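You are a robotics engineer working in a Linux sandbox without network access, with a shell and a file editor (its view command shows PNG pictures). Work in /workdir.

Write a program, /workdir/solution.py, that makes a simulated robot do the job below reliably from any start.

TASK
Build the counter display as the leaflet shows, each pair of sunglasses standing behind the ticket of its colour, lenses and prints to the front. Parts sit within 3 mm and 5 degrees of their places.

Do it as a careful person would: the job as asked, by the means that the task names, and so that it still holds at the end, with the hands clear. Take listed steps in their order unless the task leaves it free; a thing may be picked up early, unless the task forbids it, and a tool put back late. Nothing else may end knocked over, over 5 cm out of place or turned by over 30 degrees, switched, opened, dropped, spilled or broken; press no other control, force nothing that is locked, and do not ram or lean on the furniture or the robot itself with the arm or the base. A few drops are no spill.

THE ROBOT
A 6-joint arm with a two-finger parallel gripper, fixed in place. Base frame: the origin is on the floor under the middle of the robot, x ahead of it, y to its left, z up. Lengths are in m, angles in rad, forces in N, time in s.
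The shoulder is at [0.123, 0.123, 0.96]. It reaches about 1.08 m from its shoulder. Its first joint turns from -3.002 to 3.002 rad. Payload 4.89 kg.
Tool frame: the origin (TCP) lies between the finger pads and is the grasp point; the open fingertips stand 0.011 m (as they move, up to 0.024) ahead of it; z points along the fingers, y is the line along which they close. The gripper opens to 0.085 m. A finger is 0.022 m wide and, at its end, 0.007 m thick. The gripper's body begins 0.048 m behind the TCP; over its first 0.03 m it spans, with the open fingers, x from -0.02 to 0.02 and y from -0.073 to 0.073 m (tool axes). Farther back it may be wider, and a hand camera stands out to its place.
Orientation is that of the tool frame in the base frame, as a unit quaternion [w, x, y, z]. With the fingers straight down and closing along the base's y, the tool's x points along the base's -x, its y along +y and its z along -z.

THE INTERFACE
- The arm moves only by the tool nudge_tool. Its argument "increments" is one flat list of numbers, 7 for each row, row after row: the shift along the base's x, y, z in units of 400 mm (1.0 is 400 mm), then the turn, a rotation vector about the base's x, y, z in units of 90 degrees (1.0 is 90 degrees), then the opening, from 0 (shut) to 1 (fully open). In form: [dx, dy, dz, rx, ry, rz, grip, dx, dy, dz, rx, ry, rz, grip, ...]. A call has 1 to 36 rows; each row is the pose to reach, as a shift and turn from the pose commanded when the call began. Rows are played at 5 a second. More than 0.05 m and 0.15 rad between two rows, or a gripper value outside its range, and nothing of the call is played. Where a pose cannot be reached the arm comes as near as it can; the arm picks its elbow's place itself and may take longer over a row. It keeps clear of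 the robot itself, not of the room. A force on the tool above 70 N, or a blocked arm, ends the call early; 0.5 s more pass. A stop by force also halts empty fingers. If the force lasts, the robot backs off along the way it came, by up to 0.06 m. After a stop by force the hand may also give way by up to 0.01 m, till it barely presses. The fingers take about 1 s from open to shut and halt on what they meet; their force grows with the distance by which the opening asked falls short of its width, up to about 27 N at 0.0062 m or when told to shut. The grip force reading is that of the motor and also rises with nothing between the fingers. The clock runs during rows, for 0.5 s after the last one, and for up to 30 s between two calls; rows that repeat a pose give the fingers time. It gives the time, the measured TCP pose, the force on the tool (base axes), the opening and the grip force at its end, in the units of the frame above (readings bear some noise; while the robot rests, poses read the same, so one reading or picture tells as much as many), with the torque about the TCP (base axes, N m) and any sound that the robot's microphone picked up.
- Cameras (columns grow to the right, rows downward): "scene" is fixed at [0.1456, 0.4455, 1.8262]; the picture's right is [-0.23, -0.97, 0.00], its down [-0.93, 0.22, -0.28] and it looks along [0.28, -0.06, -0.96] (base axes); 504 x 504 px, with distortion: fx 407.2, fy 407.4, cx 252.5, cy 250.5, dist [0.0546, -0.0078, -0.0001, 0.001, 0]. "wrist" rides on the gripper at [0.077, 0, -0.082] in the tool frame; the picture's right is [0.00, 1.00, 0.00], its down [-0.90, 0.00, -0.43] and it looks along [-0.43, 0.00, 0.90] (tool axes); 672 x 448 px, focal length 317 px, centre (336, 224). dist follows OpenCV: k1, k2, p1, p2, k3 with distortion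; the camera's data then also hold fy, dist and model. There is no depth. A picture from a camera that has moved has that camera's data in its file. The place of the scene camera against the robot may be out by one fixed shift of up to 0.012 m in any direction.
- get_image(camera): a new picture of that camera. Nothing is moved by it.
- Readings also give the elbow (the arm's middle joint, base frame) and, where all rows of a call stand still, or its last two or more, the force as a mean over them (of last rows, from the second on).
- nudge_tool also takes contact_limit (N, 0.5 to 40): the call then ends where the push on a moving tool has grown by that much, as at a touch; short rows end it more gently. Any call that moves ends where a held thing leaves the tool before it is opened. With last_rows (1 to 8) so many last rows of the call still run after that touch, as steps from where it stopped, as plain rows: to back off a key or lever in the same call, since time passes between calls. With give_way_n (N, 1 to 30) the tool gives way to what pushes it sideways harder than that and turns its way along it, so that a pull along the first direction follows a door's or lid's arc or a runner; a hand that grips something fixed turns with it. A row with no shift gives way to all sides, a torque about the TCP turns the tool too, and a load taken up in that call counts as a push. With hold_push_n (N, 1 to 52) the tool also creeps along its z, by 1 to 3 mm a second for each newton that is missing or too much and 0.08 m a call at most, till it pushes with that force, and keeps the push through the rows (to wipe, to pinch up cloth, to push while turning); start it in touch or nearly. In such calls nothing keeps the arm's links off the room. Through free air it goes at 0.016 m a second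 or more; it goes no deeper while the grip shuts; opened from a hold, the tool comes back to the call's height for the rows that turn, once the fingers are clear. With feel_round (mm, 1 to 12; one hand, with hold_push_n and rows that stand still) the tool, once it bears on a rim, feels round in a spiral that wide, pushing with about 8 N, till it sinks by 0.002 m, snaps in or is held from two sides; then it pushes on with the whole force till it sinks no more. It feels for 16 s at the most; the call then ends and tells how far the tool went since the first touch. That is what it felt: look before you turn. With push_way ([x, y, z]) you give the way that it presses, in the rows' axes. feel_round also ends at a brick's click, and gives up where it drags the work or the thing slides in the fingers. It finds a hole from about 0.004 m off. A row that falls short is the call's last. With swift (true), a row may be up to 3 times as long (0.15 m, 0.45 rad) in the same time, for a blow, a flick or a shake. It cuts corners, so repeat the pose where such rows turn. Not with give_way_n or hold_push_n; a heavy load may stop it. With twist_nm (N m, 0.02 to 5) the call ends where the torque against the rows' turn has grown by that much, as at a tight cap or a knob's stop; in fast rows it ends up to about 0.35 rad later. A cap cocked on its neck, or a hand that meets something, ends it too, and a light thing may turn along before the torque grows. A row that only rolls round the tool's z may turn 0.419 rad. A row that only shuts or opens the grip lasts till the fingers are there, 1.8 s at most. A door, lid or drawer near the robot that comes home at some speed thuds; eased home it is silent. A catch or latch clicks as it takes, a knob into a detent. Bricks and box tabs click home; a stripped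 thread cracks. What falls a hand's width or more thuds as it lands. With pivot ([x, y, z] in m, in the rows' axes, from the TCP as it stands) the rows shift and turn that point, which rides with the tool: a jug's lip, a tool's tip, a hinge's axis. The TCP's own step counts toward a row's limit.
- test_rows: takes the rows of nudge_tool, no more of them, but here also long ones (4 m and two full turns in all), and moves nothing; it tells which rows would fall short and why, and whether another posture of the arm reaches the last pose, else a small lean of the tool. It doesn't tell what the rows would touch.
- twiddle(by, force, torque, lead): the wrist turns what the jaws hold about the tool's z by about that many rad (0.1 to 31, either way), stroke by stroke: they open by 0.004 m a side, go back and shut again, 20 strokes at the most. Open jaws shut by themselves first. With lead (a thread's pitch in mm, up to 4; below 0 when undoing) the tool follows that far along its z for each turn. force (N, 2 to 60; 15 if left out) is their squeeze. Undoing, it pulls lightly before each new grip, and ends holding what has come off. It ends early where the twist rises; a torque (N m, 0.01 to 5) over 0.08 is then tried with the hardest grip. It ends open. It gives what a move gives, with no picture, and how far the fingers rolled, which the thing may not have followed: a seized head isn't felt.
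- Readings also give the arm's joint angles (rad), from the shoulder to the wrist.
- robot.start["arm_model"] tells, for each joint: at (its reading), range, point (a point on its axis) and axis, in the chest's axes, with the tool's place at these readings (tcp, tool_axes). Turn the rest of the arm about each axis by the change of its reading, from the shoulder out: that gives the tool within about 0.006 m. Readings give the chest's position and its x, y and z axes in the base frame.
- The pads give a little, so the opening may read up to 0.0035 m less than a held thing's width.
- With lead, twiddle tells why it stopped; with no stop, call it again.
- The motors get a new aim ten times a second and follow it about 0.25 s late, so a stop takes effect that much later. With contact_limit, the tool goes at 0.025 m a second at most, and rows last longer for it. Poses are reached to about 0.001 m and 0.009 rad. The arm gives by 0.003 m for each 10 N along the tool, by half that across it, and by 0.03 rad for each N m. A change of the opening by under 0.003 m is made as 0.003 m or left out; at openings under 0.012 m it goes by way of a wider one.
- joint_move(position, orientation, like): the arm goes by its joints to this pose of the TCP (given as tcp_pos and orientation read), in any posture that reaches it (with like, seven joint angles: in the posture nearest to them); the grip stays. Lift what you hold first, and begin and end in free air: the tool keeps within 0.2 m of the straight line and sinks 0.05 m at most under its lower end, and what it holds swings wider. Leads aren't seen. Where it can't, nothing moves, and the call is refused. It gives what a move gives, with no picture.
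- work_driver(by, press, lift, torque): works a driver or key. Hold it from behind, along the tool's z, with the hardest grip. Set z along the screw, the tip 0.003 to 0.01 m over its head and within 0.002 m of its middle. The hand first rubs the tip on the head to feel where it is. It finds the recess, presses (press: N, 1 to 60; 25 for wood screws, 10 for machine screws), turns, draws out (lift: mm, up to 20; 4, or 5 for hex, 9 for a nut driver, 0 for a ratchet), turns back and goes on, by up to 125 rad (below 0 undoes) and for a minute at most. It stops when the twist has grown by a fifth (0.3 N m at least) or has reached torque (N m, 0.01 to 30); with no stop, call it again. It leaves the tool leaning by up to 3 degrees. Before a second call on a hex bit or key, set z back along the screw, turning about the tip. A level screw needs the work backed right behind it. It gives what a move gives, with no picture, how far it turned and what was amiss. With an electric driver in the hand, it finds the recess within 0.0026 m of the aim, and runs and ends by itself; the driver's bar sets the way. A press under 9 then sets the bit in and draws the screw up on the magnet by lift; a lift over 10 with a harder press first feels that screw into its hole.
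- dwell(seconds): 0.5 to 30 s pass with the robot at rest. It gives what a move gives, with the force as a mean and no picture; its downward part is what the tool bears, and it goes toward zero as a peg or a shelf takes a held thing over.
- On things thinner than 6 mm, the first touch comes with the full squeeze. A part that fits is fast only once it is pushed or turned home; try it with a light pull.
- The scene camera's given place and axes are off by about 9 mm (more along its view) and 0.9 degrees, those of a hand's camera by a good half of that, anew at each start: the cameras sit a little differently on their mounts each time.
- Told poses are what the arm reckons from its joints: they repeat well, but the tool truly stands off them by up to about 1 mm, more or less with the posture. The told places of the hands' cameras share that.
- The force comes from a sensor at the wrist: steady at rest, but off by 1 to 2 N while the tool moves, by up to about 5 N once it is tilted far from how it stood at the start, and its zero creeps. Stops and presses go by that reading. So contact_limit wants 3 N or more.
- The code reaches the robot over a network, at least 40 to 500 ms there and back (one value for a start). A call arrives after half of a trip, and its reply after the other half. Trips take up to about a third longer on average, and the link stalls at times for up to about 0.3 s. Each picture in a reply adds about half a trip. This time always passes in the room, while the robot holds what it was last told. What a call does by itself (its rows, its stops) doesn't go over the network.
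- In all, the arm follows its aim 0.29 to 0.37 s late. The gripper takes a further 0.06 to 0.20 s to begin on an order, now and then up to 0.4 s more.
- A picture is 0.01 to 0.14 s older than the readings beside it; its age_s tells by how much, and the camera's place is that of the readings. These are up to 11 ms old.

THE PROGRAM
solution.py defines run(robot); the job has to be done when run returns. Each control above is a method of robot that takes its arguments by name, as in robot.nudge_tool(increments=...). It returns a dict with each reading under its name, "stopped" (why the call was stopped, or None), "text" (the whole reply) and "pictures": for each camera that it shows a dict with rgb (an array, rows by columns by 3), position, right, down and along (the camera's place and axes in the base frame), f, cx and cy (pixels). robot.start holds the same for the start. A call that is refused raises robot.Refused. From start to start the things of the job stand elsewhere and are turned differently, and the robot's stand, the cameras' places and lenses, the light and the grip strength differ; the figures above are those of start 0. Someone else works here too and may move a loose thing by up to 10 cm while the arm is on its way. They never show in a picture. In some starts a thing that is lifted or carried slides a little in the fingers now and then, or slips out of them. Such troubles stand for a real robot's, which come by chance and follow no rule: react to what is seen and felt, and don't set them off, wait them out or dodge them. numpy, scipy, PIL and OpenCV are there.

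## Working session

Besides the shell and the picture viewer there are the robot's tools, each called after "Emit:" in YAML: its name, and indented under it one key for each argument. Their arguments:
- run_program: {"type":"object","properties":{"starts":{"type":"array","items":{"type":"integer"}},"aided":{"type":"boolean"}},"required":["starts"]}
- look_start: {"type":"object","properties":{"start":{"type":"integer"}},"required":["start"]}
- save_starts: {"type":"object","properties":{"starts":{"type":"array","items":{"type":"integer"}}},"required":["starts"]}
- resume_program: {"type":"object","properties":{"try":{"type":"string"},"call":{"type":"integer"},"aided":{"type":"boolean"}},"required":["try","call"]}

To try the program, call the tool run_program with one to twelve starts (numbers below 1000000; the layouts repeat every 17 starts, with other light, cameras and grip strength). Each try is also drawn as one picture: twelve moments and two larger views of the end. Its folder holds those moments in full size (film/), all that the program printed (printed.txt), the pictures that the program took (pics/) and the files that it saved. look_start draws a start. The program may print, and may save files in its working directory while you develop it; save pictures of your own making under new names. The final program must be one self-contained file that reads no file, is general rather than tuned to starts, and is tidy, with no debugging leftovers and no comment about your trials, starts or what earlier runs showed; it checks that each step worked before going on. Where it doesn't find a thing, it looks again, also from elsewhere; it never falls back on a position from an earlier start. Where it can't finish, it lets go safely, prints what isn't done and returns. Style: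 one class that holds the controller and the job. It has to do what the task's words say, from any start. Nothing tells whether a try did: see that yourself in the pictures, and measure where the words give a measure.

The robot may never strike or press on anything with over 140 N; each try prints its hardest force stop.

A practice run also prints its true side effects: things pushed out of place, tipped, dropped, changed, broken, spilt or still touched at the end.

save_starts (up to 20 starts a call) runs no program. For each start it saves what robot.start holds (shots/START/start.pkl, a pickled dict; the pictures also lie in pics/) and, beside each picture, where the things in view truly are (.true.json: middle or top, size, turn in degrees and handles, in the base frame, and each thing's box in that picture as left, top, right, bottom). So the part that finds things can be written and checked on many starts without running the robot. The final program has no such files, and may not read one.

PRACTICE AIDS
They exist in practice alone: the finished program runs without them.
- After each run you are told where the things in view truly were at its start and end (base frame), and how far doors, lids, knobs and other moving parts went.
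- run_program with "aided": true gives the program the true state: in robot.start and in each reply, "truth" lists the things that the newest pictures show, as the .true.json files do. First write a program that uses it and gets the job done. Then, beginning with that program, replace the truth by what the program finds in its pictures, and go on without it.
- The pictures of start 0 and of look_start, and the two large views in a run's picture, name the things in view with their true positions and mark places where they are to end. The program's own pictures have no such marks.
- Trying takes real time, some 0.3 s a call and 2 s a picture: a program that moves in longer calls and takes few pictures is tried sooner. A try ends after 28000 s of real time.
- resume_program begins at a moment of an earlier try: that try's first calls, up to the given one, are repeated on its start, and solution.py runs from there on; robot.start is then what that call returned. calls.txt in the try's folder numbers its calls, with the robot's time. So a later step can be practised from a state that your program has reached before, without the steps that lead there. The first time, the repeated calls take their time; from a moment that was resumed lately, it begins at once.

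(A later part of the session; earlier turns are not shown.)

```bash
cd /workdir && cat part2.py | tail -n +331
```

```text
        """The pose on a grid round T (shifts and turns in the frame 'about', else its own) that the edges bear out best.

        With probes, which are such shifts and turns, the edges that they would move count most.
        """
        about = T if about is None else about
        axes = [np.arange(-round(a / b), round(a / b) + 1) * b if a else [0] for a, b in zip(spans, steps)]
        poses = about @ twist(np.array(list(itertools.product(*axes)))) @ inv(about) @ T
        total, count = np.zeros(len(poses)), 0
        for view in views:
            edges = self.visible(view, form, T, others)
            if len(edges.P) < 5:
                continue
            worth = np.ones(len(edges.P))
            if len(probes):
                moved = [self.project(view, about @ twist(probe) @ inv(about) @ T, edges.P)[0] - edges.uv for probe in probes]
                worth = edges.length * np.clip(abs((moved * edges.normal).sum(-1)).max(0) / 2, 0.1, 1)
            P, normal, worth = (a[::len(a) // 160 + 1] for a in (edges.P, edges.normal, worth))
            M = (inv(self.camera(view)) @ poses).astype(np.float32)
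            C = P.astype(np.float32) @ M[:, :3, :3].transpose(0, 2, 1) + M[:, None, :3, 3]
            blur = float(np.clip(round(0.9 * steps[0] * view.f / np.median(C[0, :, 2])) / 2, 1, 6))
            weights = np.c_[normal[:, 0] ** 2, 2 * normal[:, 0] * normal[:, 1], normal[:, 1] ** 2].astype(np.float32)
            S = sample(slopes(view, blur), pixels(view, C))
            across = np.maximum((S * weights).sum(-1), 0)
            strength = np.sqrt(np.maximum(2 * across - S[..., 0] - S[..., 2], 0))
            total += (strength / (strength + 0.08)) @ worth
            count += worth.sum()
        return (poses[np.argmax(total)], total.max() / count) if count else (T, 0.0)

    def support(self, form, T, views, others=(), about=None, probes=()):
        """How well the views' edges bear out a shape at T."""
        return self.search(form, T, views, (0,) * 6, (1,) * 6, others, about, probes)[1]

    def adjust(self, sightings, sigma, reaches=(3, 2, 2, 1.5)):
        """Fits x, of spread sigma, so that shapes lie on the pictures' edges.

        A sighting holds a view, a shape, the shape's pose in that camera's frame as a function of x,
        and the things that may hide it.
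        """
        sigma = np.add(sigma, 1e-6)
        x = np.zeros(len(sigma))
        for reach in reaches:
            rows = []
            for view, form, place, others in sightings:
                edges = self.visible(view, form, self.camera(view) @ place(x), others)
                if len(edges.P):
                    offset, strength = edge_offsets(view, edges.uv, edges.normal, reach)
                    nudged = np.array([place(x + e) for e in np.diag(sigma * 1e-3)])
                    moved = pixels(view, edges.P @ nudged[:, :3, :3].transpose(0, 2, 1) + nudged[:, None, :3, 3]) - edges.uv
                    rows.append(np.c_[-offset, ramp(strength, 0.02, 0.1), (moved * edges.normal).sum(2).T / 1e-3])
            if not rows:
                return Record(x=x, good=0.0, count=0)
            rows = np.vstack(rows)
            r, trust, J, u = rows[:, 0], rows[:, 1], rows[:, 2:], np.zeros(len(x))
            for _ in range(4):
                w = trust / (1 + ((r + J @ u) / (0.3 * reach)) ** 2) ** 2
                H = (J.T * w) @ J + np.eye(len(x))
                u = -np.linalg.solve(H, J.T @ (w * r) + x / sigma)
            x, r = x + u * sigma, r + J @ u
        return Record(x=x, good=np.mean((abs(r) < 0.47 * reach) & (trust > 0.2)), count=len(r))

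    def fit(self, form, T, views, sigma, others=(), about=None, log=True):
        """The pose near T, within the spreads sigma in the frame 'about' or its own, that fits the views' edges.

        The mirror's ends are too faint to tell its place along its width; its stand and its grooves tell that.
        """
        about = T if about is None else about
        sigma = np.multiply(sigma, (form is not MIRROR, 1, 1, 1, 1, 1))
        rest = inv(about) @ T
        scale = np.clip(0.8 * views[-1].f / apart(self.camera(views[-1]), T @ pose(z=form.size[2])), 1, 1.6)
        result = self.adjust([(view, form, lambda x, M=inv(self.camera(view)) @ about: M @ twist(x) @ rest, others)
                              for view in views], sigma, np.array([3, 2, 2, 1.5]) * scale)
        result.T = about @ twist(result.x) @ rest
        log and DBG.fit(self, form, result, views, others)
        return result

    def fit_ends(self, form, seen, views, sigma, others):
        """Fits a long thing on the table anew if its ends, which count little beside its sides, show elsewhere along it."""
        about, probes = middle(form, seen.T), [(2, 0, 0, 0, 0, 0)]
        if extent(form, inv(about) @ seen.T)[1, 0] > 75 and self.convincing(form, seen):
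            T, worth = self.search(form, seen.T, views, (14, 0, 0, 0, 0, 0), (1,) * 6, others, about, probes)
            far = apart(T, seen.T)
            if far > 1.5 and worth > self.support(form, seen.T, views, others, about, probes) + 0.03 + 0.005 * far:
                DBG("NOTE ends", form.name, far, seen.good, worth - self.support(form, seen.T, views, others, about, probes))
                return self.fit(form, T, views, sigma, others, middle(form, T))
        return seen

    def fit_free(self, thing, T, views, scales=(1, 1)):
        """Fits a thing in all six freedoms, beginning at T with steps of so many mm."""
        form, others, half = thing.form, self.around(thing), pose(z=thing.form.size[2] / 2)
        plain = [self.in_colour(view, thing.colour) for view in views]
        steps = np.r_[1, 1, 1, [2 / np.hypot(*np.delete(form.size, k)) for k in range(3)]]
        spans = np.minimum(5 * steps, (3, 3, 3, 0.2, 0.2, 0.2))
        for scale, freedoms in itertools.product(scales, ((0, 2, 4), (1, 2, 3), (0, 1, 5))):
            T = self.search(form, T, plain, scale * spans * np.isin(range(6), freedoms), scale * steps, others, T @ half)[0]
        return self.weigh(thing, self.fit(form, T, views, steps, others, T @ half), views)

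    def weigh(self, thing, seen, views):
        """Adds to a fit how well the views bear it out, and spoils it where the thing's colour is missing."""
        form, others = thing.form, self.around(thing)
        plain = [self.in_colour(view, thing.colour) for view in views if thing.colour]
        seen.worth = self.support(form, seen.T, views + plain, others)
        if thing.colour:
            core = np.array([0, 0, form.size[2] / 2])
            inside = [core + (self.visible(v, form, seen.T, others).P - core) * (0.7 if form is TICKET else 1) for v in views]
            shown = [sample(self.tone(v, thing.colour), self.project(v, seen.T, P)[0]) for v, P in zip(views, inside)]
            seen.cover = max(tone.sum() / (len(tone) + 10) for tone in shown)
            if seen.cover < 0.2:
                seen.good = seen.worth = 0.0
        return seen

    def fit_colour(self, colour, T, views, span):
        """The pose near T on the table at which the views show most of a pair of sunglasses in its colour."""
        points, x = GLASSES.P[GLASSES.R > 0], np.zeros(3)

        def at(x):
            return pose(x[0], x[1], 0, x[2] / 60) @ pose(yaw=yaw_of(T), z=T[2, 3]) @ tumble

        tumble, spot = inv(pose(*T[:3, 3], yaw_of(T))) @ T, pose(*T[:2, 3])
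        for blur in (3.0, 1.5):
            shown = []
            for view in views:
                M, ok = inv(self.camera(view)) @ spot, self.project(view, spot @ at(x), points)[1]
                if ok.sum() > 20:
                    width = blur * view.f / np.median(apply(M @ at(x), points[ok])[:, 2])
                    shown.append((view, M, points[ok], cv2.GaussianBlur(self.tone(view, colour), (0, 0), width)))
            if not shown:
                return T, 0.0

            def cover(x):
                return np.concatenate([sample(image, pixels(v, apply(M @ at(x), P))) for v, M, P, image in shown]).mean()

            x = minimize(lambda x: 0.002 * x @ x / span ** 2 - cover(x), x, method="L-BFGS-B", options=dict(eps=0.1, maxiter=25)).x
        return spot @ at(x), cover(x)

    def plan_map(self, views, images, frame, size, cell):
        """The views' images laid onto the level plane of a frame, and averaged."""
        X, Y = np.meshgrid(*[np.arange(-s / 2, s / 2, cell) for s in size])
        P = apply(frame, np.stack([X, Y, 0 * X], -1).reshape(-1, 3))
        total, weight = np.zeros(len(P), np.float32), np.zeros(len(P), np.float32)
        for view, image in zip(views, images):
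            eye = self.camera(view)[:3, 3]
            uv, ok = self.project(view, np.eye(4), P)
            w = ((eye[2] - frame[2, 3]) / np.linalg.norm(P[ok] - eye, axis=1)) ** 4
            total[ok] += w * sample(image, uv[ok])
            weight[ok] += w
        return (total / np.maximum(weight, 0.02)).reshape(X.shape)

    def bars(self, form, views, images, frame, size, count):
        """Poses and scores of the places on the table, within a rectangle, that look most like a shape from above."""
        cell = 2.0 if form.bar[0] < 50 else 4.0
        frame = pose(*frame[:2, 3], self.table, yaw_of(frame))
        found = find_bars(self.plan_map(views, images, raised(frame, form.level), size, cell), cell, *form.bar, count)
        return [(frame @ pose(c * cell - size[0] / 2, r * cell - size[1] / 2, 0, yaw), score) for c, r, yaw, score in found]

    def best_views(self, views, form, T, count=3):
        """The views that show most of a thing, and from closest."""
        def worth(view):
            return self.project(view, T, form.P[::5])[1].mean() ** 2 / apart(self.camera(view), T)
        return sorted(views, key=worth)[-count:]

    def refine(self, form, T, views, colour=None, others=(), span=8.0):
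        """Fits a thing that rests near T, whichever way round it is turned."""
        about = middle(form, T)
        flips = [T, about @ pose(yaw=np.pi) @ inv(about) @ T] if form.sided or not stands(T) else [T]
        if form is GLASSES:
            flips = [U for U, cover in (self.fit_colour(colour, U, views, span) for U in flips) if cover > 0.25]
            if not flips:
                return Record(T=T, good=0.0, count=0)
            span = 4.0
        radius = extent(form, inv(about) @ T)[1, 0]
        spans, steps = (span, span, 0, 0, 0, min(span / radius, np.pi / 4)), (2, 2, 1, 1, 1, min(2 / radius, 0.15))
        found = [self.search(form, U, views, spans, steps, others, middle(form, U))[0] for U in flips]
        sigma = (3, 3, 0.5, 0.002, 0.002, 3 / radius)
        fits = [self.fit(form, U, views, sigma, others, middle(form, U)) for U in found]
        return max((self.fit_ends(form, seen, views, sigma, others) for seen in fits), key=lambda seen: seen.good)

    def find(self, form, views, frame, size, count, colour=None, others=()):
        """Up to so many things of one form that stand on the table within a rectangle, the surest first.

        What stands far to the side counts less, as it may belong to the next workplace.
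        """
        found = []
        for T, score in self.bars(form, views, [self.tone(v, colour or form.tone) for v in views], frame, size, count + 8):
            if score > 0.15 and len(found) < count + 2 and not any(overlap(form, T, other) for other in others):
                seen = self.refine(form, T, self.best_views(views, form, T), colour, others)
                if self.convincing(form, seen):
                    remote = ramp(abs((inv(frame) @ T)[0, 3]), 520, 620)
                    worth = seen.good * score * seen.count / (seen.count + 300) * (1 - remote / 2)
                    found.append(thing_at(form, seen.T, colour, good=seen.good, worth=worth))
        kept = []
        for thing in sorted(found, key=lambda thing: -thing.worth):
            if not any(overlap(form, thing.T, other) for other in kept):
                kept.append(thing)
        return kept[:count]

    @staticmethod
    def convincing(form, seen):
        return seen.count >= 20 and seen.good > (0.38 if form is GLASSES else 0.45)

    def lettered(self, thing, view):
        """How strongly and how high upright strokes show on the long face that the view sees, and whether that is the front."""
        front = apply(inv(thing.T), self.camera(view)[:3, 3])[1] < 0
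        half, low, high = thing.form.lettering
        X, Z = np.meshgrid(np.arange(-half, half, 0.5), np.arange(max(low, thing.sunk - 1), high, 0.5))
        uv, ok = self.project(view, thing.T, np.stack([X, 0 * X + thing.form.size[1] * (0.5 - front), Z], -1))
        if ok.all(0).sum() < 20:
            return Record(contrast=0.0, height=high, front=front)
        face = cv2.GaussianBlur(np.log(sample(view.smooth, uv)[:, ok.all(0)] + 30), (0, 0), 1.0)
        up, along = (np.linalg.norm(slope, axis=2) for slope in np.gradient(face, axis=(0, 1)))
        rows = np.convolve(np.maximum(along - 0.2 * up, 0).mean(1), np.ones(6) / 6, "valid")
        DBG("lettering", thing.form.name, thing.colour, 1000 * rows.max(), Z[rows.argmax() + 3, 0], front)
        return Record(contrast=rows.max(), height=Z[rows.argmax() + 3, 0], front=front)
```

```bash
cd /workdir && sed -n 1,400p part3.py
```

```text
    # ------------------------------------------------------------ taking stock

    def spot_base(self, view, frame, size):
        """The base's rough pose, from the colour of its wood."""
        tint = tints(view.smooth)
        usual = np.median(tint[tint[..., 2] > np.percentile(tint[..., 2], 60)], axis=0)
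        wood = ramp(tint[..., 0] - usual[0], 0.08, 0.25) * ramp(tint[..., 2] - usual[2], -1.8, -1.4)
        return self.bars(BASE, [view], [wood.astype(np.float32)], frame, size, 1)[0][0]

    def calibrate(self, scene):
        """Looks at the base from several sides and finds its pose, the table's colour and the hand camera's true mount."""
        rough = self.spot_base(scene, pose(600, 300), (1200, 1800))
        heading = yaw_of(rough) + np.sign(rough[:2, 1] @ (rough[:2, 3] - self.arm.root[:2])) * np.pi / 2
        self.fixtures = [solids(pose(*rough[:3, 3], heading - np.pi / 2), np.array([block(2000, 700, -50, 150)]))]
        views, sightings = [], []
        for swing, pitch, roll, distance in ((0, -5, 0, 340), (-90, -5, 0, 330), (-30, -5, 30, 300), (0, 30, 0, 300),
                                             (30, -5, -30, 300), (90, -5, 0, 330), (0, 0, 0, 270)):
            view = self.look(apply(rough, (0, 0, 22)), distance, heading + swing * DEG, pitch * DEG, roll * DEG)
            if not views:
                rough = self.spot_base(view, rough, (600, 450))
            tries = [self.search(BASE, rough @ pose(yaw=flip), [view], (20, 20, 24, 0, 0, 3 * DEG), (4, 4, 8, 1, 1, 1.5 * DEG))
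                     for flip in ((0,) if views else (0, np.pi))]
            tries = [self.search(BASE, T, [view], (4, 4, 6, 0, 0, DEG), (1, 1, 2, 1, 1, 0.5 * DEG)) for T, _ in tries]
            seen = self.fit(BASE, max(tries, key=lambda t: t[1])[0], [view], (5, 5, 5, 0.02, 0.02, 0.02))
            forget([view])
            if seen.good > 0.55:
                views.append(view)
                sightings.append(inv(self.camera(view)) @ seen.T)
                rough = pose(*seen.T[:3, 3], yaw_of(seen.T))
        if len(views) < 5:
            raise Setback("the base was not found")

        def misses(x):
            return np.concatenate([(pixels(v, apply(inv(v.tool @ self.eye @ twist(x[4:])) @ rough @ pose(*x[:4]), BASE.P[::20]))
                                    - pixels(v, apply(M, BASE.P[::20]))).ravel() for v, M in zip(views, sightings)])

        x = least_squares(misses, np.zeros(10), x_scale=(5, 5, 5, 0.02, 5, 5, 5, 0.01, 0.01, 0.01), loss="soft_l1").x
        self.eye = self.eye @ twist(x[4:])
        self.base = thing_at(BASE, rough @ pose(*x[:4]))
        self.table, self.heading, self.things = self.base.T[2, 3], heading, [self.base]
        around = np.array([a + s * np.subtract(b, a) for a, b in rim(400, 224, 0) for s in np.linspace(0, 1, 30)])
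        shown = [(view, *self.project(view, self.base.T, around)) for view in views]
        self.cast = np.median(np.vstack([tints(sample(view.smooth, uv[ok])) for view, uv, ok in shown]), axis=0)
        return views

    def fit_mount(self, things, views):
        """Refines the hand camera's mount, the table's height and the poses of things that rest on it, all at once."""
        def rest(x, i):
            return things[i].T @ pose(x[7 + 3 * i], x[8 + 3 * i], x[6], x[9 + 3 * i])

        for thing in things:
            thing.T = self.on_table(thing.T)
        x = self.adjust([(view, thing.form, lambda x, v=view, i=i: inv(v.tool @ self.eye @ twist(x[:6])) @ rest(x, i), ())
                         for view in views for i, thing in enumerate(things)],
                        (5, 5, 5, 0.01, 0.01, 0.01, 3) + (5, 5, 0.02) * len(things), (5, 4, 3, 2, 1.5)).x
        self.eye, self.table = self.eye @ twist(x[:6]), self.table + x[6]
        for i, thing in enumerate(things):
            thing.T = rest(x, i)

    def read_leaflet(self, bench):
        """Finds the leaflet's plan; gives its pose and the colour that it shows over each post."""
        for across in (130, 20, 240, -100, -220):
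            view = self.look(apply(bench, (across, 195, 45)), 310, self.heading, 30 * DEG)
            tries = [T if T[:2, 0] @ bench[:2, 0] > 0 else T @ pose(yaw=np.pi) for T, _ in
                     self.bars(PLAN, [view], [self.tone(view, "wood")], bench @ pose(across, 230), (500, 220), 4)]
            T = max((self.search(PLAN, T, [view], (16, 20, 0, 0, 0, 0.2), (2, 2, 1, 1, 1, 0.03)) for T in tries),
                    key=lambda t: t[1])[0]
            seen = self.fit(PLAN, T, [view], (3, 3, 1, 0.02, 0.005, 0.03))
            if seen.good > 0.7 and seen.count > 0.6 * len(PLAN.P):
                break
        else:
            raise Setback("the leaflet's plan was not found")
        view = self.look(apply(seen.T, (0, 0, 45)), 220, yaw_of(seen.T) + np.pi / 2, 35 * DEG)
        T = self.fit(PLAN, seen.T, [view], (3, 3, 1, 0.02, 0.005, 0.03)).T @ SHEET
        spots = [(x, y) for y in (-56, 16) for x in (-85, 85)]
        patch = np.array([(x, y, 0) for x in range(-70, 71, 2) for y in range(-12, 13, 2)])
        tint = np.array([tints(sample(view.smooth, self.project(view, T, (patch + (*spot, 0)) * PLAN_SCALE)[0]))[:, :2].mean(0)
                         for spot in spots])
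        hue = dict(zip(COLOURS, np.array([(0.9, 0.45), (0.2, -1), (-0.4, 0.9), (-0.85, -0.5)])))
        order = max(itertools.permutations(COLOURS), key=lambda names: sum(t @ hue[n] for t, n in zip(tint, names)))
        DBG("plan", order, tint - tint.mean(0))
        return T, dict(zip(spots, order))

    def fill_racks(self, views):
        """Finds the parts that stand in the racks, the surest first."""
        tries = []
        for rack in [t for t in self.things if t.form in RACKS]:
            for at, forms in RACKS[rack.form]:
                for form in forms:
                    part = thing_at(form, rack.T @ at, None, rack, slot=at, sunk=rack.form.size[2] - at[2, 3])
                    near = self.best_views(views, form, part.T)
                    if form is TICKET:
                        strip = [(x, y, 20) for x in range(-14, 15, 2) for y in range(-3, 4)]
                        shown = [(v, *self.project(v, part.T, strip)) for v in near]
                        part.colour = max(COLOURS, key=lambda c: sum(sample(self.tone(v, c), uv)[ok].sum() for v, uv, ok in shown))
                    tries.append((self.fit_seated(part, near), part))
        for seen, part in sorted(tries, key=lambda pair: -pair[0].good):
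            wanted = any(form is part.form and colour == part.colour for form, colour, _ in self.missing())
            vacant = not any(t.on is part.on and t.slot is part.slot for t in self.things)
            DBG("rack", part.form.name, seen.good, wanted and vacant)
            if wanted and vacant and (seen.good > 0.35 or part.form is MIRROR):
                part.T, part.home = seen.T, (part.on, part.slot, part.sunk)
                self.things.append(part)

    def fit_seated(self, part, views):
        """Fits a part that stands in a hole or slot, where it may lean."""
        form, others, T = part.form, self.around(part), part.on.T @ part.slot
        about = T @ pose(z=4)
        spans, steps, sigma = form.play
        for scale in (1, 0.4):
            T = self.search(form, T, [self.in_colour(view, part.colour) for view in views], np.multiply(spans, scale),
                            np.multiply(steps, 0.5 + scale / 2), others, about)[0]
        return self.weigh(part, self.fit(form, T, views, sigma, others, about), views)

    def around(self, thing):
        return [t for t in self.things if t is not thing and apart(t.T, thing.T) < 330]

    def missing(self):
        wanted = [(POST_RACK, None, 1), (TICKET_RACK, None, 1), (STAND, None, 1), (HEADER, None, 1), (CRADLE, None, 4),
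                  *((GLASSES, colour, 1) for colour in COLOURS), (UPRIGHT, None, 2), (TALL_POST, None, 2), (MIRROR, None, 1),
                  *((TICKET, colour, 1) for colour in COLOURS), (SHORT_POST, None, 2)]
        counts = [(form, colour, n - sum(t.form is form and t.colour == colour for t in self.things)) for form, colour, n in wanted]
        return [entry for entry in counts if entry[2] > 0]

    def take_stock(self):
        """Calibrates the camera, reads the leaflet and finds every part."""
        for bearing in (-30, -70):
            with contextlib.suppress(Setback):
                self.swing_aside(bearing * DEG)
                views = self.calibrate(self.picture("scene"))
                break
        else:
            raise Setback("the base was not found")
        bench = pose(*self.base.T[:3, 3], self.heading - np.pi / 2)
        self.fixtures = [solids(bench, np.array([block(2000, 700, -50, 0), block(700, 330, 0, 215, 560, -100),
                                                 block(700, 700, 0, 190, -560, 0), block(700, 370, 0, 215, 560, 200)]))]
        sheet, colours = self.read_leaflet(bench)
        self.fixtures.append(solids(sheet, LEAFLET))
        stations = ((-400, 80, 20), (-420, -150, 20), (-130, -190, 0), (130, -190, 0),
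                    (330, -150, 0), (520, -130, -20), (420, 70, -20))
        for shift, pitch in ((0, 5), (90, 20), (-70, -10)):
            views += [self.look(apply(bench, (u + shift * np.sign(u), v, 20)), 400, self.heading + swing * DEG, pitch * DEG)
                      for u, v, swing in stations]
            for stage in ((POST_RACK, TICKET_RACK, STAND, HEADER, CRADLE), (GLASSES, SHORT_POST)):
                for form, colour, count in self.missing():
                    if form in stage:
                        found = self.find(form, views, bench @ pose(0, -20), (1300, 720), count, colour, self.things)
                        self.things += [thing for thing in found if thing.worth > 0.12]
                        forget(views)
                if STAND in stage:
                    self.fit_mount([t for t in self.things if t.form in (BASE, POST_RACK, TICKET_RACK, HEADER, CRADLE)], views)
                    self.fill_racks(views)
                    forget(views)
            if not self.missing():
                break
        else:
            raise Setback("not found: " + ", ".join(f"{colour or ''} {form.name}".strip() for form, colour, _ in self.missing()))
        self.measure_bench(bench, views, sheet)
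        self.list_seats(colours)
        DBG("stock", [(t.form.name, t.colour, (inv(bench) @ t.T)[:2, 3].round()) for t in self.things])

    def measure_bench(self, bench, views, sheet):
        """Notes the part of the table that the job takes up, the table's front edge, and what the arm has to keep clear of."""
        taken = np.vstack([apply(inv(bench) @ t.T, t.form.P)[:, :2] for t in self.things])
        low, high, top = taken.min(0), taken.max(0), raised(bench, self.table - bench[2, 3])
        guess = top @ pose(y=low[1] - 20)
        views = self.best_views(views, EDGE, guess)
        rough = self.search(EDGE, guess, views, (0, 90, 0, 0, 0, 0.2), (3, 3, 1, 1, 1, 0.015))[0]
        seen = self.fit(EDGE, rough, views, (0, 3, 0, 0, 0, 0.02))
        DBG("edge", seen.good)
        found = seen.good > 0.6
        self.bench = Record(T=top, low=low, high=high, edge=seen.T if found else guess @ pose(y=70))
        beside = np.array([block(400, 800, 0, 220, high[0] + 290), block(400, 800, 0, 120, low[0] - 320)])
        self.fixtures = [solids(seen.T if found else guess @ pose(y=-100), EDGE.boxes), solids(top, beside), solids(sheet, LEAFLET)]

    def list_seats(self, colours):
        """The seats in the leaflet's order.

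        Each tells its step, its part, the seats beneath it, its pose on the base, how deep the part goes in,
        and how far in front of it the hand stops to see it.
        """
        def seat(step, form, on, at, depth, aside, colour=None):
            self.seats.append(Record(step=step, form=form, on=on, at=at, depth=depth, aside=aside, colour=colour,
                                     part=None, tries=0, trouble="it was not reached"))
            return self.seats[-1]

        uprights = [seat(1, UPRIGHT, [], pose(x, 74, 6), 16, 0) for x in (-75, 75)]
        mirror = seat(2, MIRROR, uprights, pose(0, 74, 22), 150, 22)
        seat(3, HEADER, uprights + [mirror], pose(0, 74, 162), 10, 45)
        posts = {(x, y): seat(4, form, [], pose(x, y, 6), 16, 0)
                 for form, y in ((TALL_POST, 16), (SHORT_POST, -56)) for x in (-85, 85)}
        cradles = {spot: seat(5 + (spot[1] > 0), CRADLE, [posts[spot]],
                              posts[spot].at @ pose(0, -6, posts[spot].form.boxes[0, 1, 2]), 10, 55) for spot in colours}
        for spot, cradle in cradles.items():
            seat(7, TICKET, [cradle], cradle.at @ pose(0, -19.5, 15), 7, 22, colours[spot])
        for spot, cradle in cradles.items():
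            seat(8, GLASSES, [cradle], cradle.at @ pose(0, 5.7, 16), 6, 0, colours[spot])

    # ------------------------------------------------------------ keeping track

    def shift(self, thing, T):
        """Notes a thing's new pose; what stands on it goes along."""
        change = T @ inv(thing.T)
        for other in self.things:
            if other is thing or other.on is thing:
                other.T = change @ other.T

    def on_table(self, T):
        return pose(*T[:2, 3], self.table, yaw_of(T))

    def locate(self, thing, views, sought=True):
        """Finds a thing that stands on the table again, also if it was moved; tells whether it is in sight.

        One that was moved along its length still fits half well at its old place, so the one that is sought has to fit closely.
        Sunglasses that were moved may have toppled, and need a closer look.
        """
        form, others = thing.form, self.around(thing)
        seen = self.refine(form, self.on_table(thing.T), views, thing.colour, others, 4.0)
        there = self.convincing(form, seen)
        if not there or sought and seen.good < 0.72 or apart(seen.T, thing.T) > 10:
            beside = [t for t in others if t.on is not thing]
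            for match in self.find(form, views, thing.T, np.add(form.bar[0], (260, 260)), 1, thing.colour, beside):
                if not there or match.good > seen.good + 0.05 and apart(match.T, seen.T) > 4:
                    DBG("moved?", form.name, thing.colour, seen.good, seen.count, match.good, apart(match.T, thing.T))
                    self.shift(thing, match.T @ pose(yaw=np.pi * (not form.sided and match.T[:2, 0] @ thing.T[:2, 0] < 0)))
                    thing.astray = form is GLASSES
                    return True
        if there and (sought or apart(seen.T, thing.T) > 4):
            self.shift(thing, seen.T)
        return there

    def sight(self, part):
        """Looks at a part and its neighbours, until the part is found."""
        carrier = part.on or part
        for distance, swing, pitch in ((230, 0, 5), (340, 0, 5), (330, -50, 15), (330, 50, -10)):
            top = apply(part.T, (0, 0, 0.7 * part.form.size[2]))
            view = self.look(top, distance, self.bearing(part.T) + swing * DEG, pitch * DEG)
            found = self.locate(carrier, [view])
            for other in self.things:
                if not (other.on or other.astray or other is carrier) and self.project(view, other.T, other.form.P)[1].mean() > 0.8:
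                    self.locate(other, [view], sought=False)
            if found and part.on:
                seen = self.fit_seated(part, [view])
                found = self.convincing(part.form, seen) or part.form is MIRROR
                part.T = seen.T if found else part.T
            if found:
                return
        part.astray = True
        raise Setback(f"the {part.form.name} was not found")

    def slot_places(self, part, seat, views):
        """Fits of a part in or over its seat and its rack's slot, where they are near."""
        spot, fits = part.T, []
        for on, at, depth in [(self.base, seat.at, seat.depth)] + [part.home] * bool(part.home):
            if np.linalg.norm((on.T @ at - spot)[:2, 3]) < 120:
                if on is self.base:
                    self.fit_base(views)
                else:
                    self.locate(on, views)
                part.T, part.on, part.slot = on.T @ at, on, at
                seated = self.fit_placed(part, views) if on is self.base else self.fit_seated(part, views)
                seated.worth += 0.08
                heights = [] if part.form is MIRROR else range(0, int(depth) + 1, 4)
                loose = [self.fit_free(part, raised(seated.T, height), views) for height in heights]
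                fits += [Record(**vars(seen), place=(on, at, depth)) for seen in [seated] + loose]
        part.T, part.on = spot, None
        return fits

    def rests(self, part, T):
        """Whether a part at T would bear on the table or on another thing."""
        boxes = obstacles([t for t in self.things if t is not part], self.fixtures[1:])
        return extent(part.form, T)[0, 2] < self.table + 4 or gaps(*solids(raised(T, -4), part.form.boxes), *boxes).min() < 0

    def resting_places(self, part, views, expected):
        """Fits of a part where it is expected and where the views hint that it stands, lies or leans."""
        form, others, hints = part.form, [t for t in self.things if t is not part], [expected] * (expected is not None)
        floors = {0} | {2 * round((apply(t.T, t.form.P)[:, 2].max() - self.table) / 2)
                        for t in others if t.form in (BASE, CRADLE, *RACKS) and apart(t.T, part.T) < 400}
        boxes = obstacles([t for t in others if t.form is not GLASSES], self.fixtures[1:])
        smooth = [1 / (1 + np.sqrt(slopes(view, 1.0)[..., ::2].sum(2)) / 0.04) - 1 for view in views]
        for R, height in itertools.product([np.eye(4), *form.falls], floors):
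            length, width, top = np.ptp(extent(form, R), axis=0)
            looks = [(smooth, (length - 5, width - 5, 5), top)] * (form.tone != "metal" and not part.colour)
            if part.colour or form.tone:
                toned = [self.tone(view, part.colour or form.tone) for view in views]
                looks.append((toned, form.bar, form.level) if stands(R) else (toned, (length, width, 10), 0.7 * top))
            for images, bar, level in looks:
                poses = [T @ raised(resting(form, R), height) for T, score in
                         self.bars(Record(bar=bar, level=level + height), views, images, part.T, (440, 440), 12) if score > 0.1]
                poses = [T for T in poses if gaps(*solids(T, form.boxes), *boxes).min() > -10 and self.rests(part, T)]
                hints += poses[:2 if height else 4]
        fits = [self.weigh(part, self.refine(form, T, views, part.colour, others), views) for T in hints]
        fits.sort(key=lambda seen: -seen.worth)
        leaning = [self.fit_free(part, seen.T, views, (3, 2, 1, 1)) for seen in fits[:3] if seen.count]
        for seen in fits:
            seen.worth += 0.05
        return [Record(**vars(seen), place=(None, None, 0)) for seen in fits + leaning
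                if gaps(*solids(seen.T, form.boxes), *boxes).min() > -7 and extent(form, seen.T)[0, 2] > self.table - 4
                and self.rests(part, seen.T) and self.shows_its_material(part, seen.T, views)]

    def shows_its_material(self, part, T, views):
        """Whether a cradle shows white on top unless it is upside down, and a ticket's colour is not that of its sunglasses."""
        if part.form is TICKET:
            return all(gaps(*solids(T, TICKET.boxes), *solids(t.T, GLASSES.boxes)).min() > 0
                       for t in self.things if t.form is GLASSES and t.colour == part.colour)
        if part.form is not CRADLE or abs(T[2, 2]) < 0.7:
            return True
        face = [(x, y, 11 + 11 * np.sign(T[2, 2])) for x in range(-70, 71, 10) for y in (-10, 0, 10)]
        white = max(sample(self.tone(view, "white"), self.project(view, T, face)[0]).mean() for view in views)
        return (white > 0.3) == stands(T)

    def recover(self, part, seat):
        """Searches for a part that has slipped or sits askew, from where it was last known to be over the whole table.

        A find counts only when views aimed at it bear it out.
        """
        def lead(T, glimpsed=False):
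            at, expected = middle(form, T)[:3, 3], T if glimpsed or self.rests(part, T) else None
            if expected is None:
                at[2] = (in_seat[2] if np.linalg.norm((in_seat - at)[:2]) < 120 else self.table) + form.size[2] / 2
            return Record(at=at, expected=expected, glimpsed=glimpsed)

        form, in_seat = part.form, (self.base.T @ seat.at)[:3, 3]
        elsewhere = [self.bench.T @ pose(x, y, 300) for x in (0, -330, 330) for y in (-180, 30)]
        leads = [lead(T) for T in (part.T, part.origin, *elsewhere)]
        self.move(self.highest(self.tool, 25))
        visited, best = [], None
        while leads and len(visited) < 14 and (best is None or leads[0].glimpsed):
            spot = leads.pop(0)
            if any(np.linalg.norm(spot.at - other.at) < 45 and other.glimpsed >= spot.glimpsed for other in visited):
                continue
            visited.append(spot)
            part.T = pose(*spot.at[:2], self.table, yaw_of(self.bench.T))
            views = [self.look(spot.at, distance, None, pitch * DEG, roll * DEG)
                     for distance, pitch, roll in ((320, 5, 0), (230, 15, 25), (230, 15, -25))]
            fits = self.slot_places(part, seat, views)
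            if not any(seen.good > 0.75 and seen.worth > 0.5 for seen in fits):
                fits += self.resting_places(part, views, spot.expected)
            for seen in fits:
                seen.rank = (seen.worth + 0.25 * (seen.good - 0.5)) * seen.count / (seen.count + 60)
                seen.off = middle(form, seen.T)[:3, 3] - spot.at
            fits = sorted((seen for seen in fits if self.convincing(form, seen)), key=lambda seen: -seen.rank)
            DBG("NOTE recover", *[(seen.good, seen.worth, seen.count, seen.place[0] and seen.place[0].form.name, seen.off, seen.T[2, :3].round(1)) for seen in fits[:3]])
            for seen in fits:
                sure = seen.rank > 0.33 and (seen.good + seen.worth > 1 or form is GLASSES)
                if sure and np.linalg.norm(seen.off) < 50 and (best is None or seen.rank > best.rank):
                    best = seen
            leads[:0] = [lead(seen.T, True) for seen in fits[:1] if seen.rank > (best.rank if best else 0.2)]
        if best is None:
            self.things.remove(part)
            raise Setback(f"the {form.name} was not found again")
        part.T, (part.on, part.slot, part.sunk) = best.T, best.place
        part.astray = not part.on and not (best.T[2, 2] > 0.999 and best.T[2, 3] < self.table + 3)

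    def read_front(self, part):
        """Turns a part's own frame so that its print is on the front, and the right way up."""
        frame = middle(part.form, part.T)
        heading = yaw_of(frame) + np.sign(frame[:2, 1] @ (frame[:2, 3] - self.arm.root[:2])) * np.pi / 2
        faces = (self.lettered(part, self.look(frame[:3, 3], 190, heading - np.pi / 2, 0.0, roll * DEG)) for roll in (38, -38))
        face = next(faces)
        if face.contrast < 0.03:
            other = next(faces)
            if face.contrast < max(other.contrast * (other.front != face.front), 0.014):
                face = Record(front=not face.front, height=other.height if other.contrast > 0.014 else part.form.size[2])
        flip = pose(yaw=0 if face.front else np.pi)
        if part.form is TICKET and face.height < 11 and not part.on:
            flip = flip @ pose(z=24) @ turn("y", np.pi)
        part.T = part.T @ flip
        if part.on:
            part.slot = part.slot @ flip

    # ------------------------------------------------------------ handling

    @staticmethod
    def grasps(form):
        """Each way to hold a part: its cost, the tool's pose in the part's frame, and the width between the jaws."""
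        found = []
        for yaw, x, y, z, past, cost in form.grips:
            width = form.size[0 if yaw == 90 else 1] - 2 * abs(y)
            for tilt, flip in itertools.product(range(-56, 57, 8), (0, 180)):
                G = (pose(x, y, z, (yaw + flip) * DEG) @ turn("y", tilt * DEG) @ DOWN @ pose(z=past - fingertip(width)))
                if gaps(*solids(G, hand_boxes(width)[6:]), *solids(np.eye(4), form.boxes)).min() > 0.5:
                    found.append((cost + abs(tilt) / 8 + (tilt / 30) ** 2, G, width))
        return sorted(found, key=lambda grasp: grasp[0])

    @staticmethod
    def slant_grasps(form):
        """The same for a fallen part: across one of its edges; for sunglasses the temples, a lens or its lower rim."""
        if form is GLASSES:
            sides = [(pose(0, 3, 33.5) @ inv(ON_FACE), 6.0, (0, -8, 8), (0, -16, 16)),
                     (pose(0, -10, 23.6) @ ON_FACE, 47.0, (-35, 35), (0, -48, 48, -56, 56)),
                     (pose(0, -10.2, 10) @ turn("x", np.pi), 4.0, (-35, 35), (0, -16, 16))]
            return [(abs(x) / 4 + abs(tilt) / 16, pose(x) @ side @ pose(yaw=flip * DEG) @ turn("y", tilt * DEG) @ DOWN
                     @ pose(z=7 - fingertip(width)), width)
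                    for side, width, places, tilts in sides for x, tilt, flip in itertools.product(places, tilts, (0, 180))]
        found, half = [], np.r_[form.size[:2], form.boxes[0, 1, 2]] / 2
        for (i, j, k), si, sj, flip, tilt, deep, short in itertools.product(
                itertools.permutations(range(3)), (1, -1), (1, -1), (1, -1), (0, 34 * DEG, 42 * DEG), (4, 9, 18, 40),
                (0.1, 1.5) if form is TICKET else (1.5, 5)):
            if form.size[k] == 2 * half[k] < 60:
```

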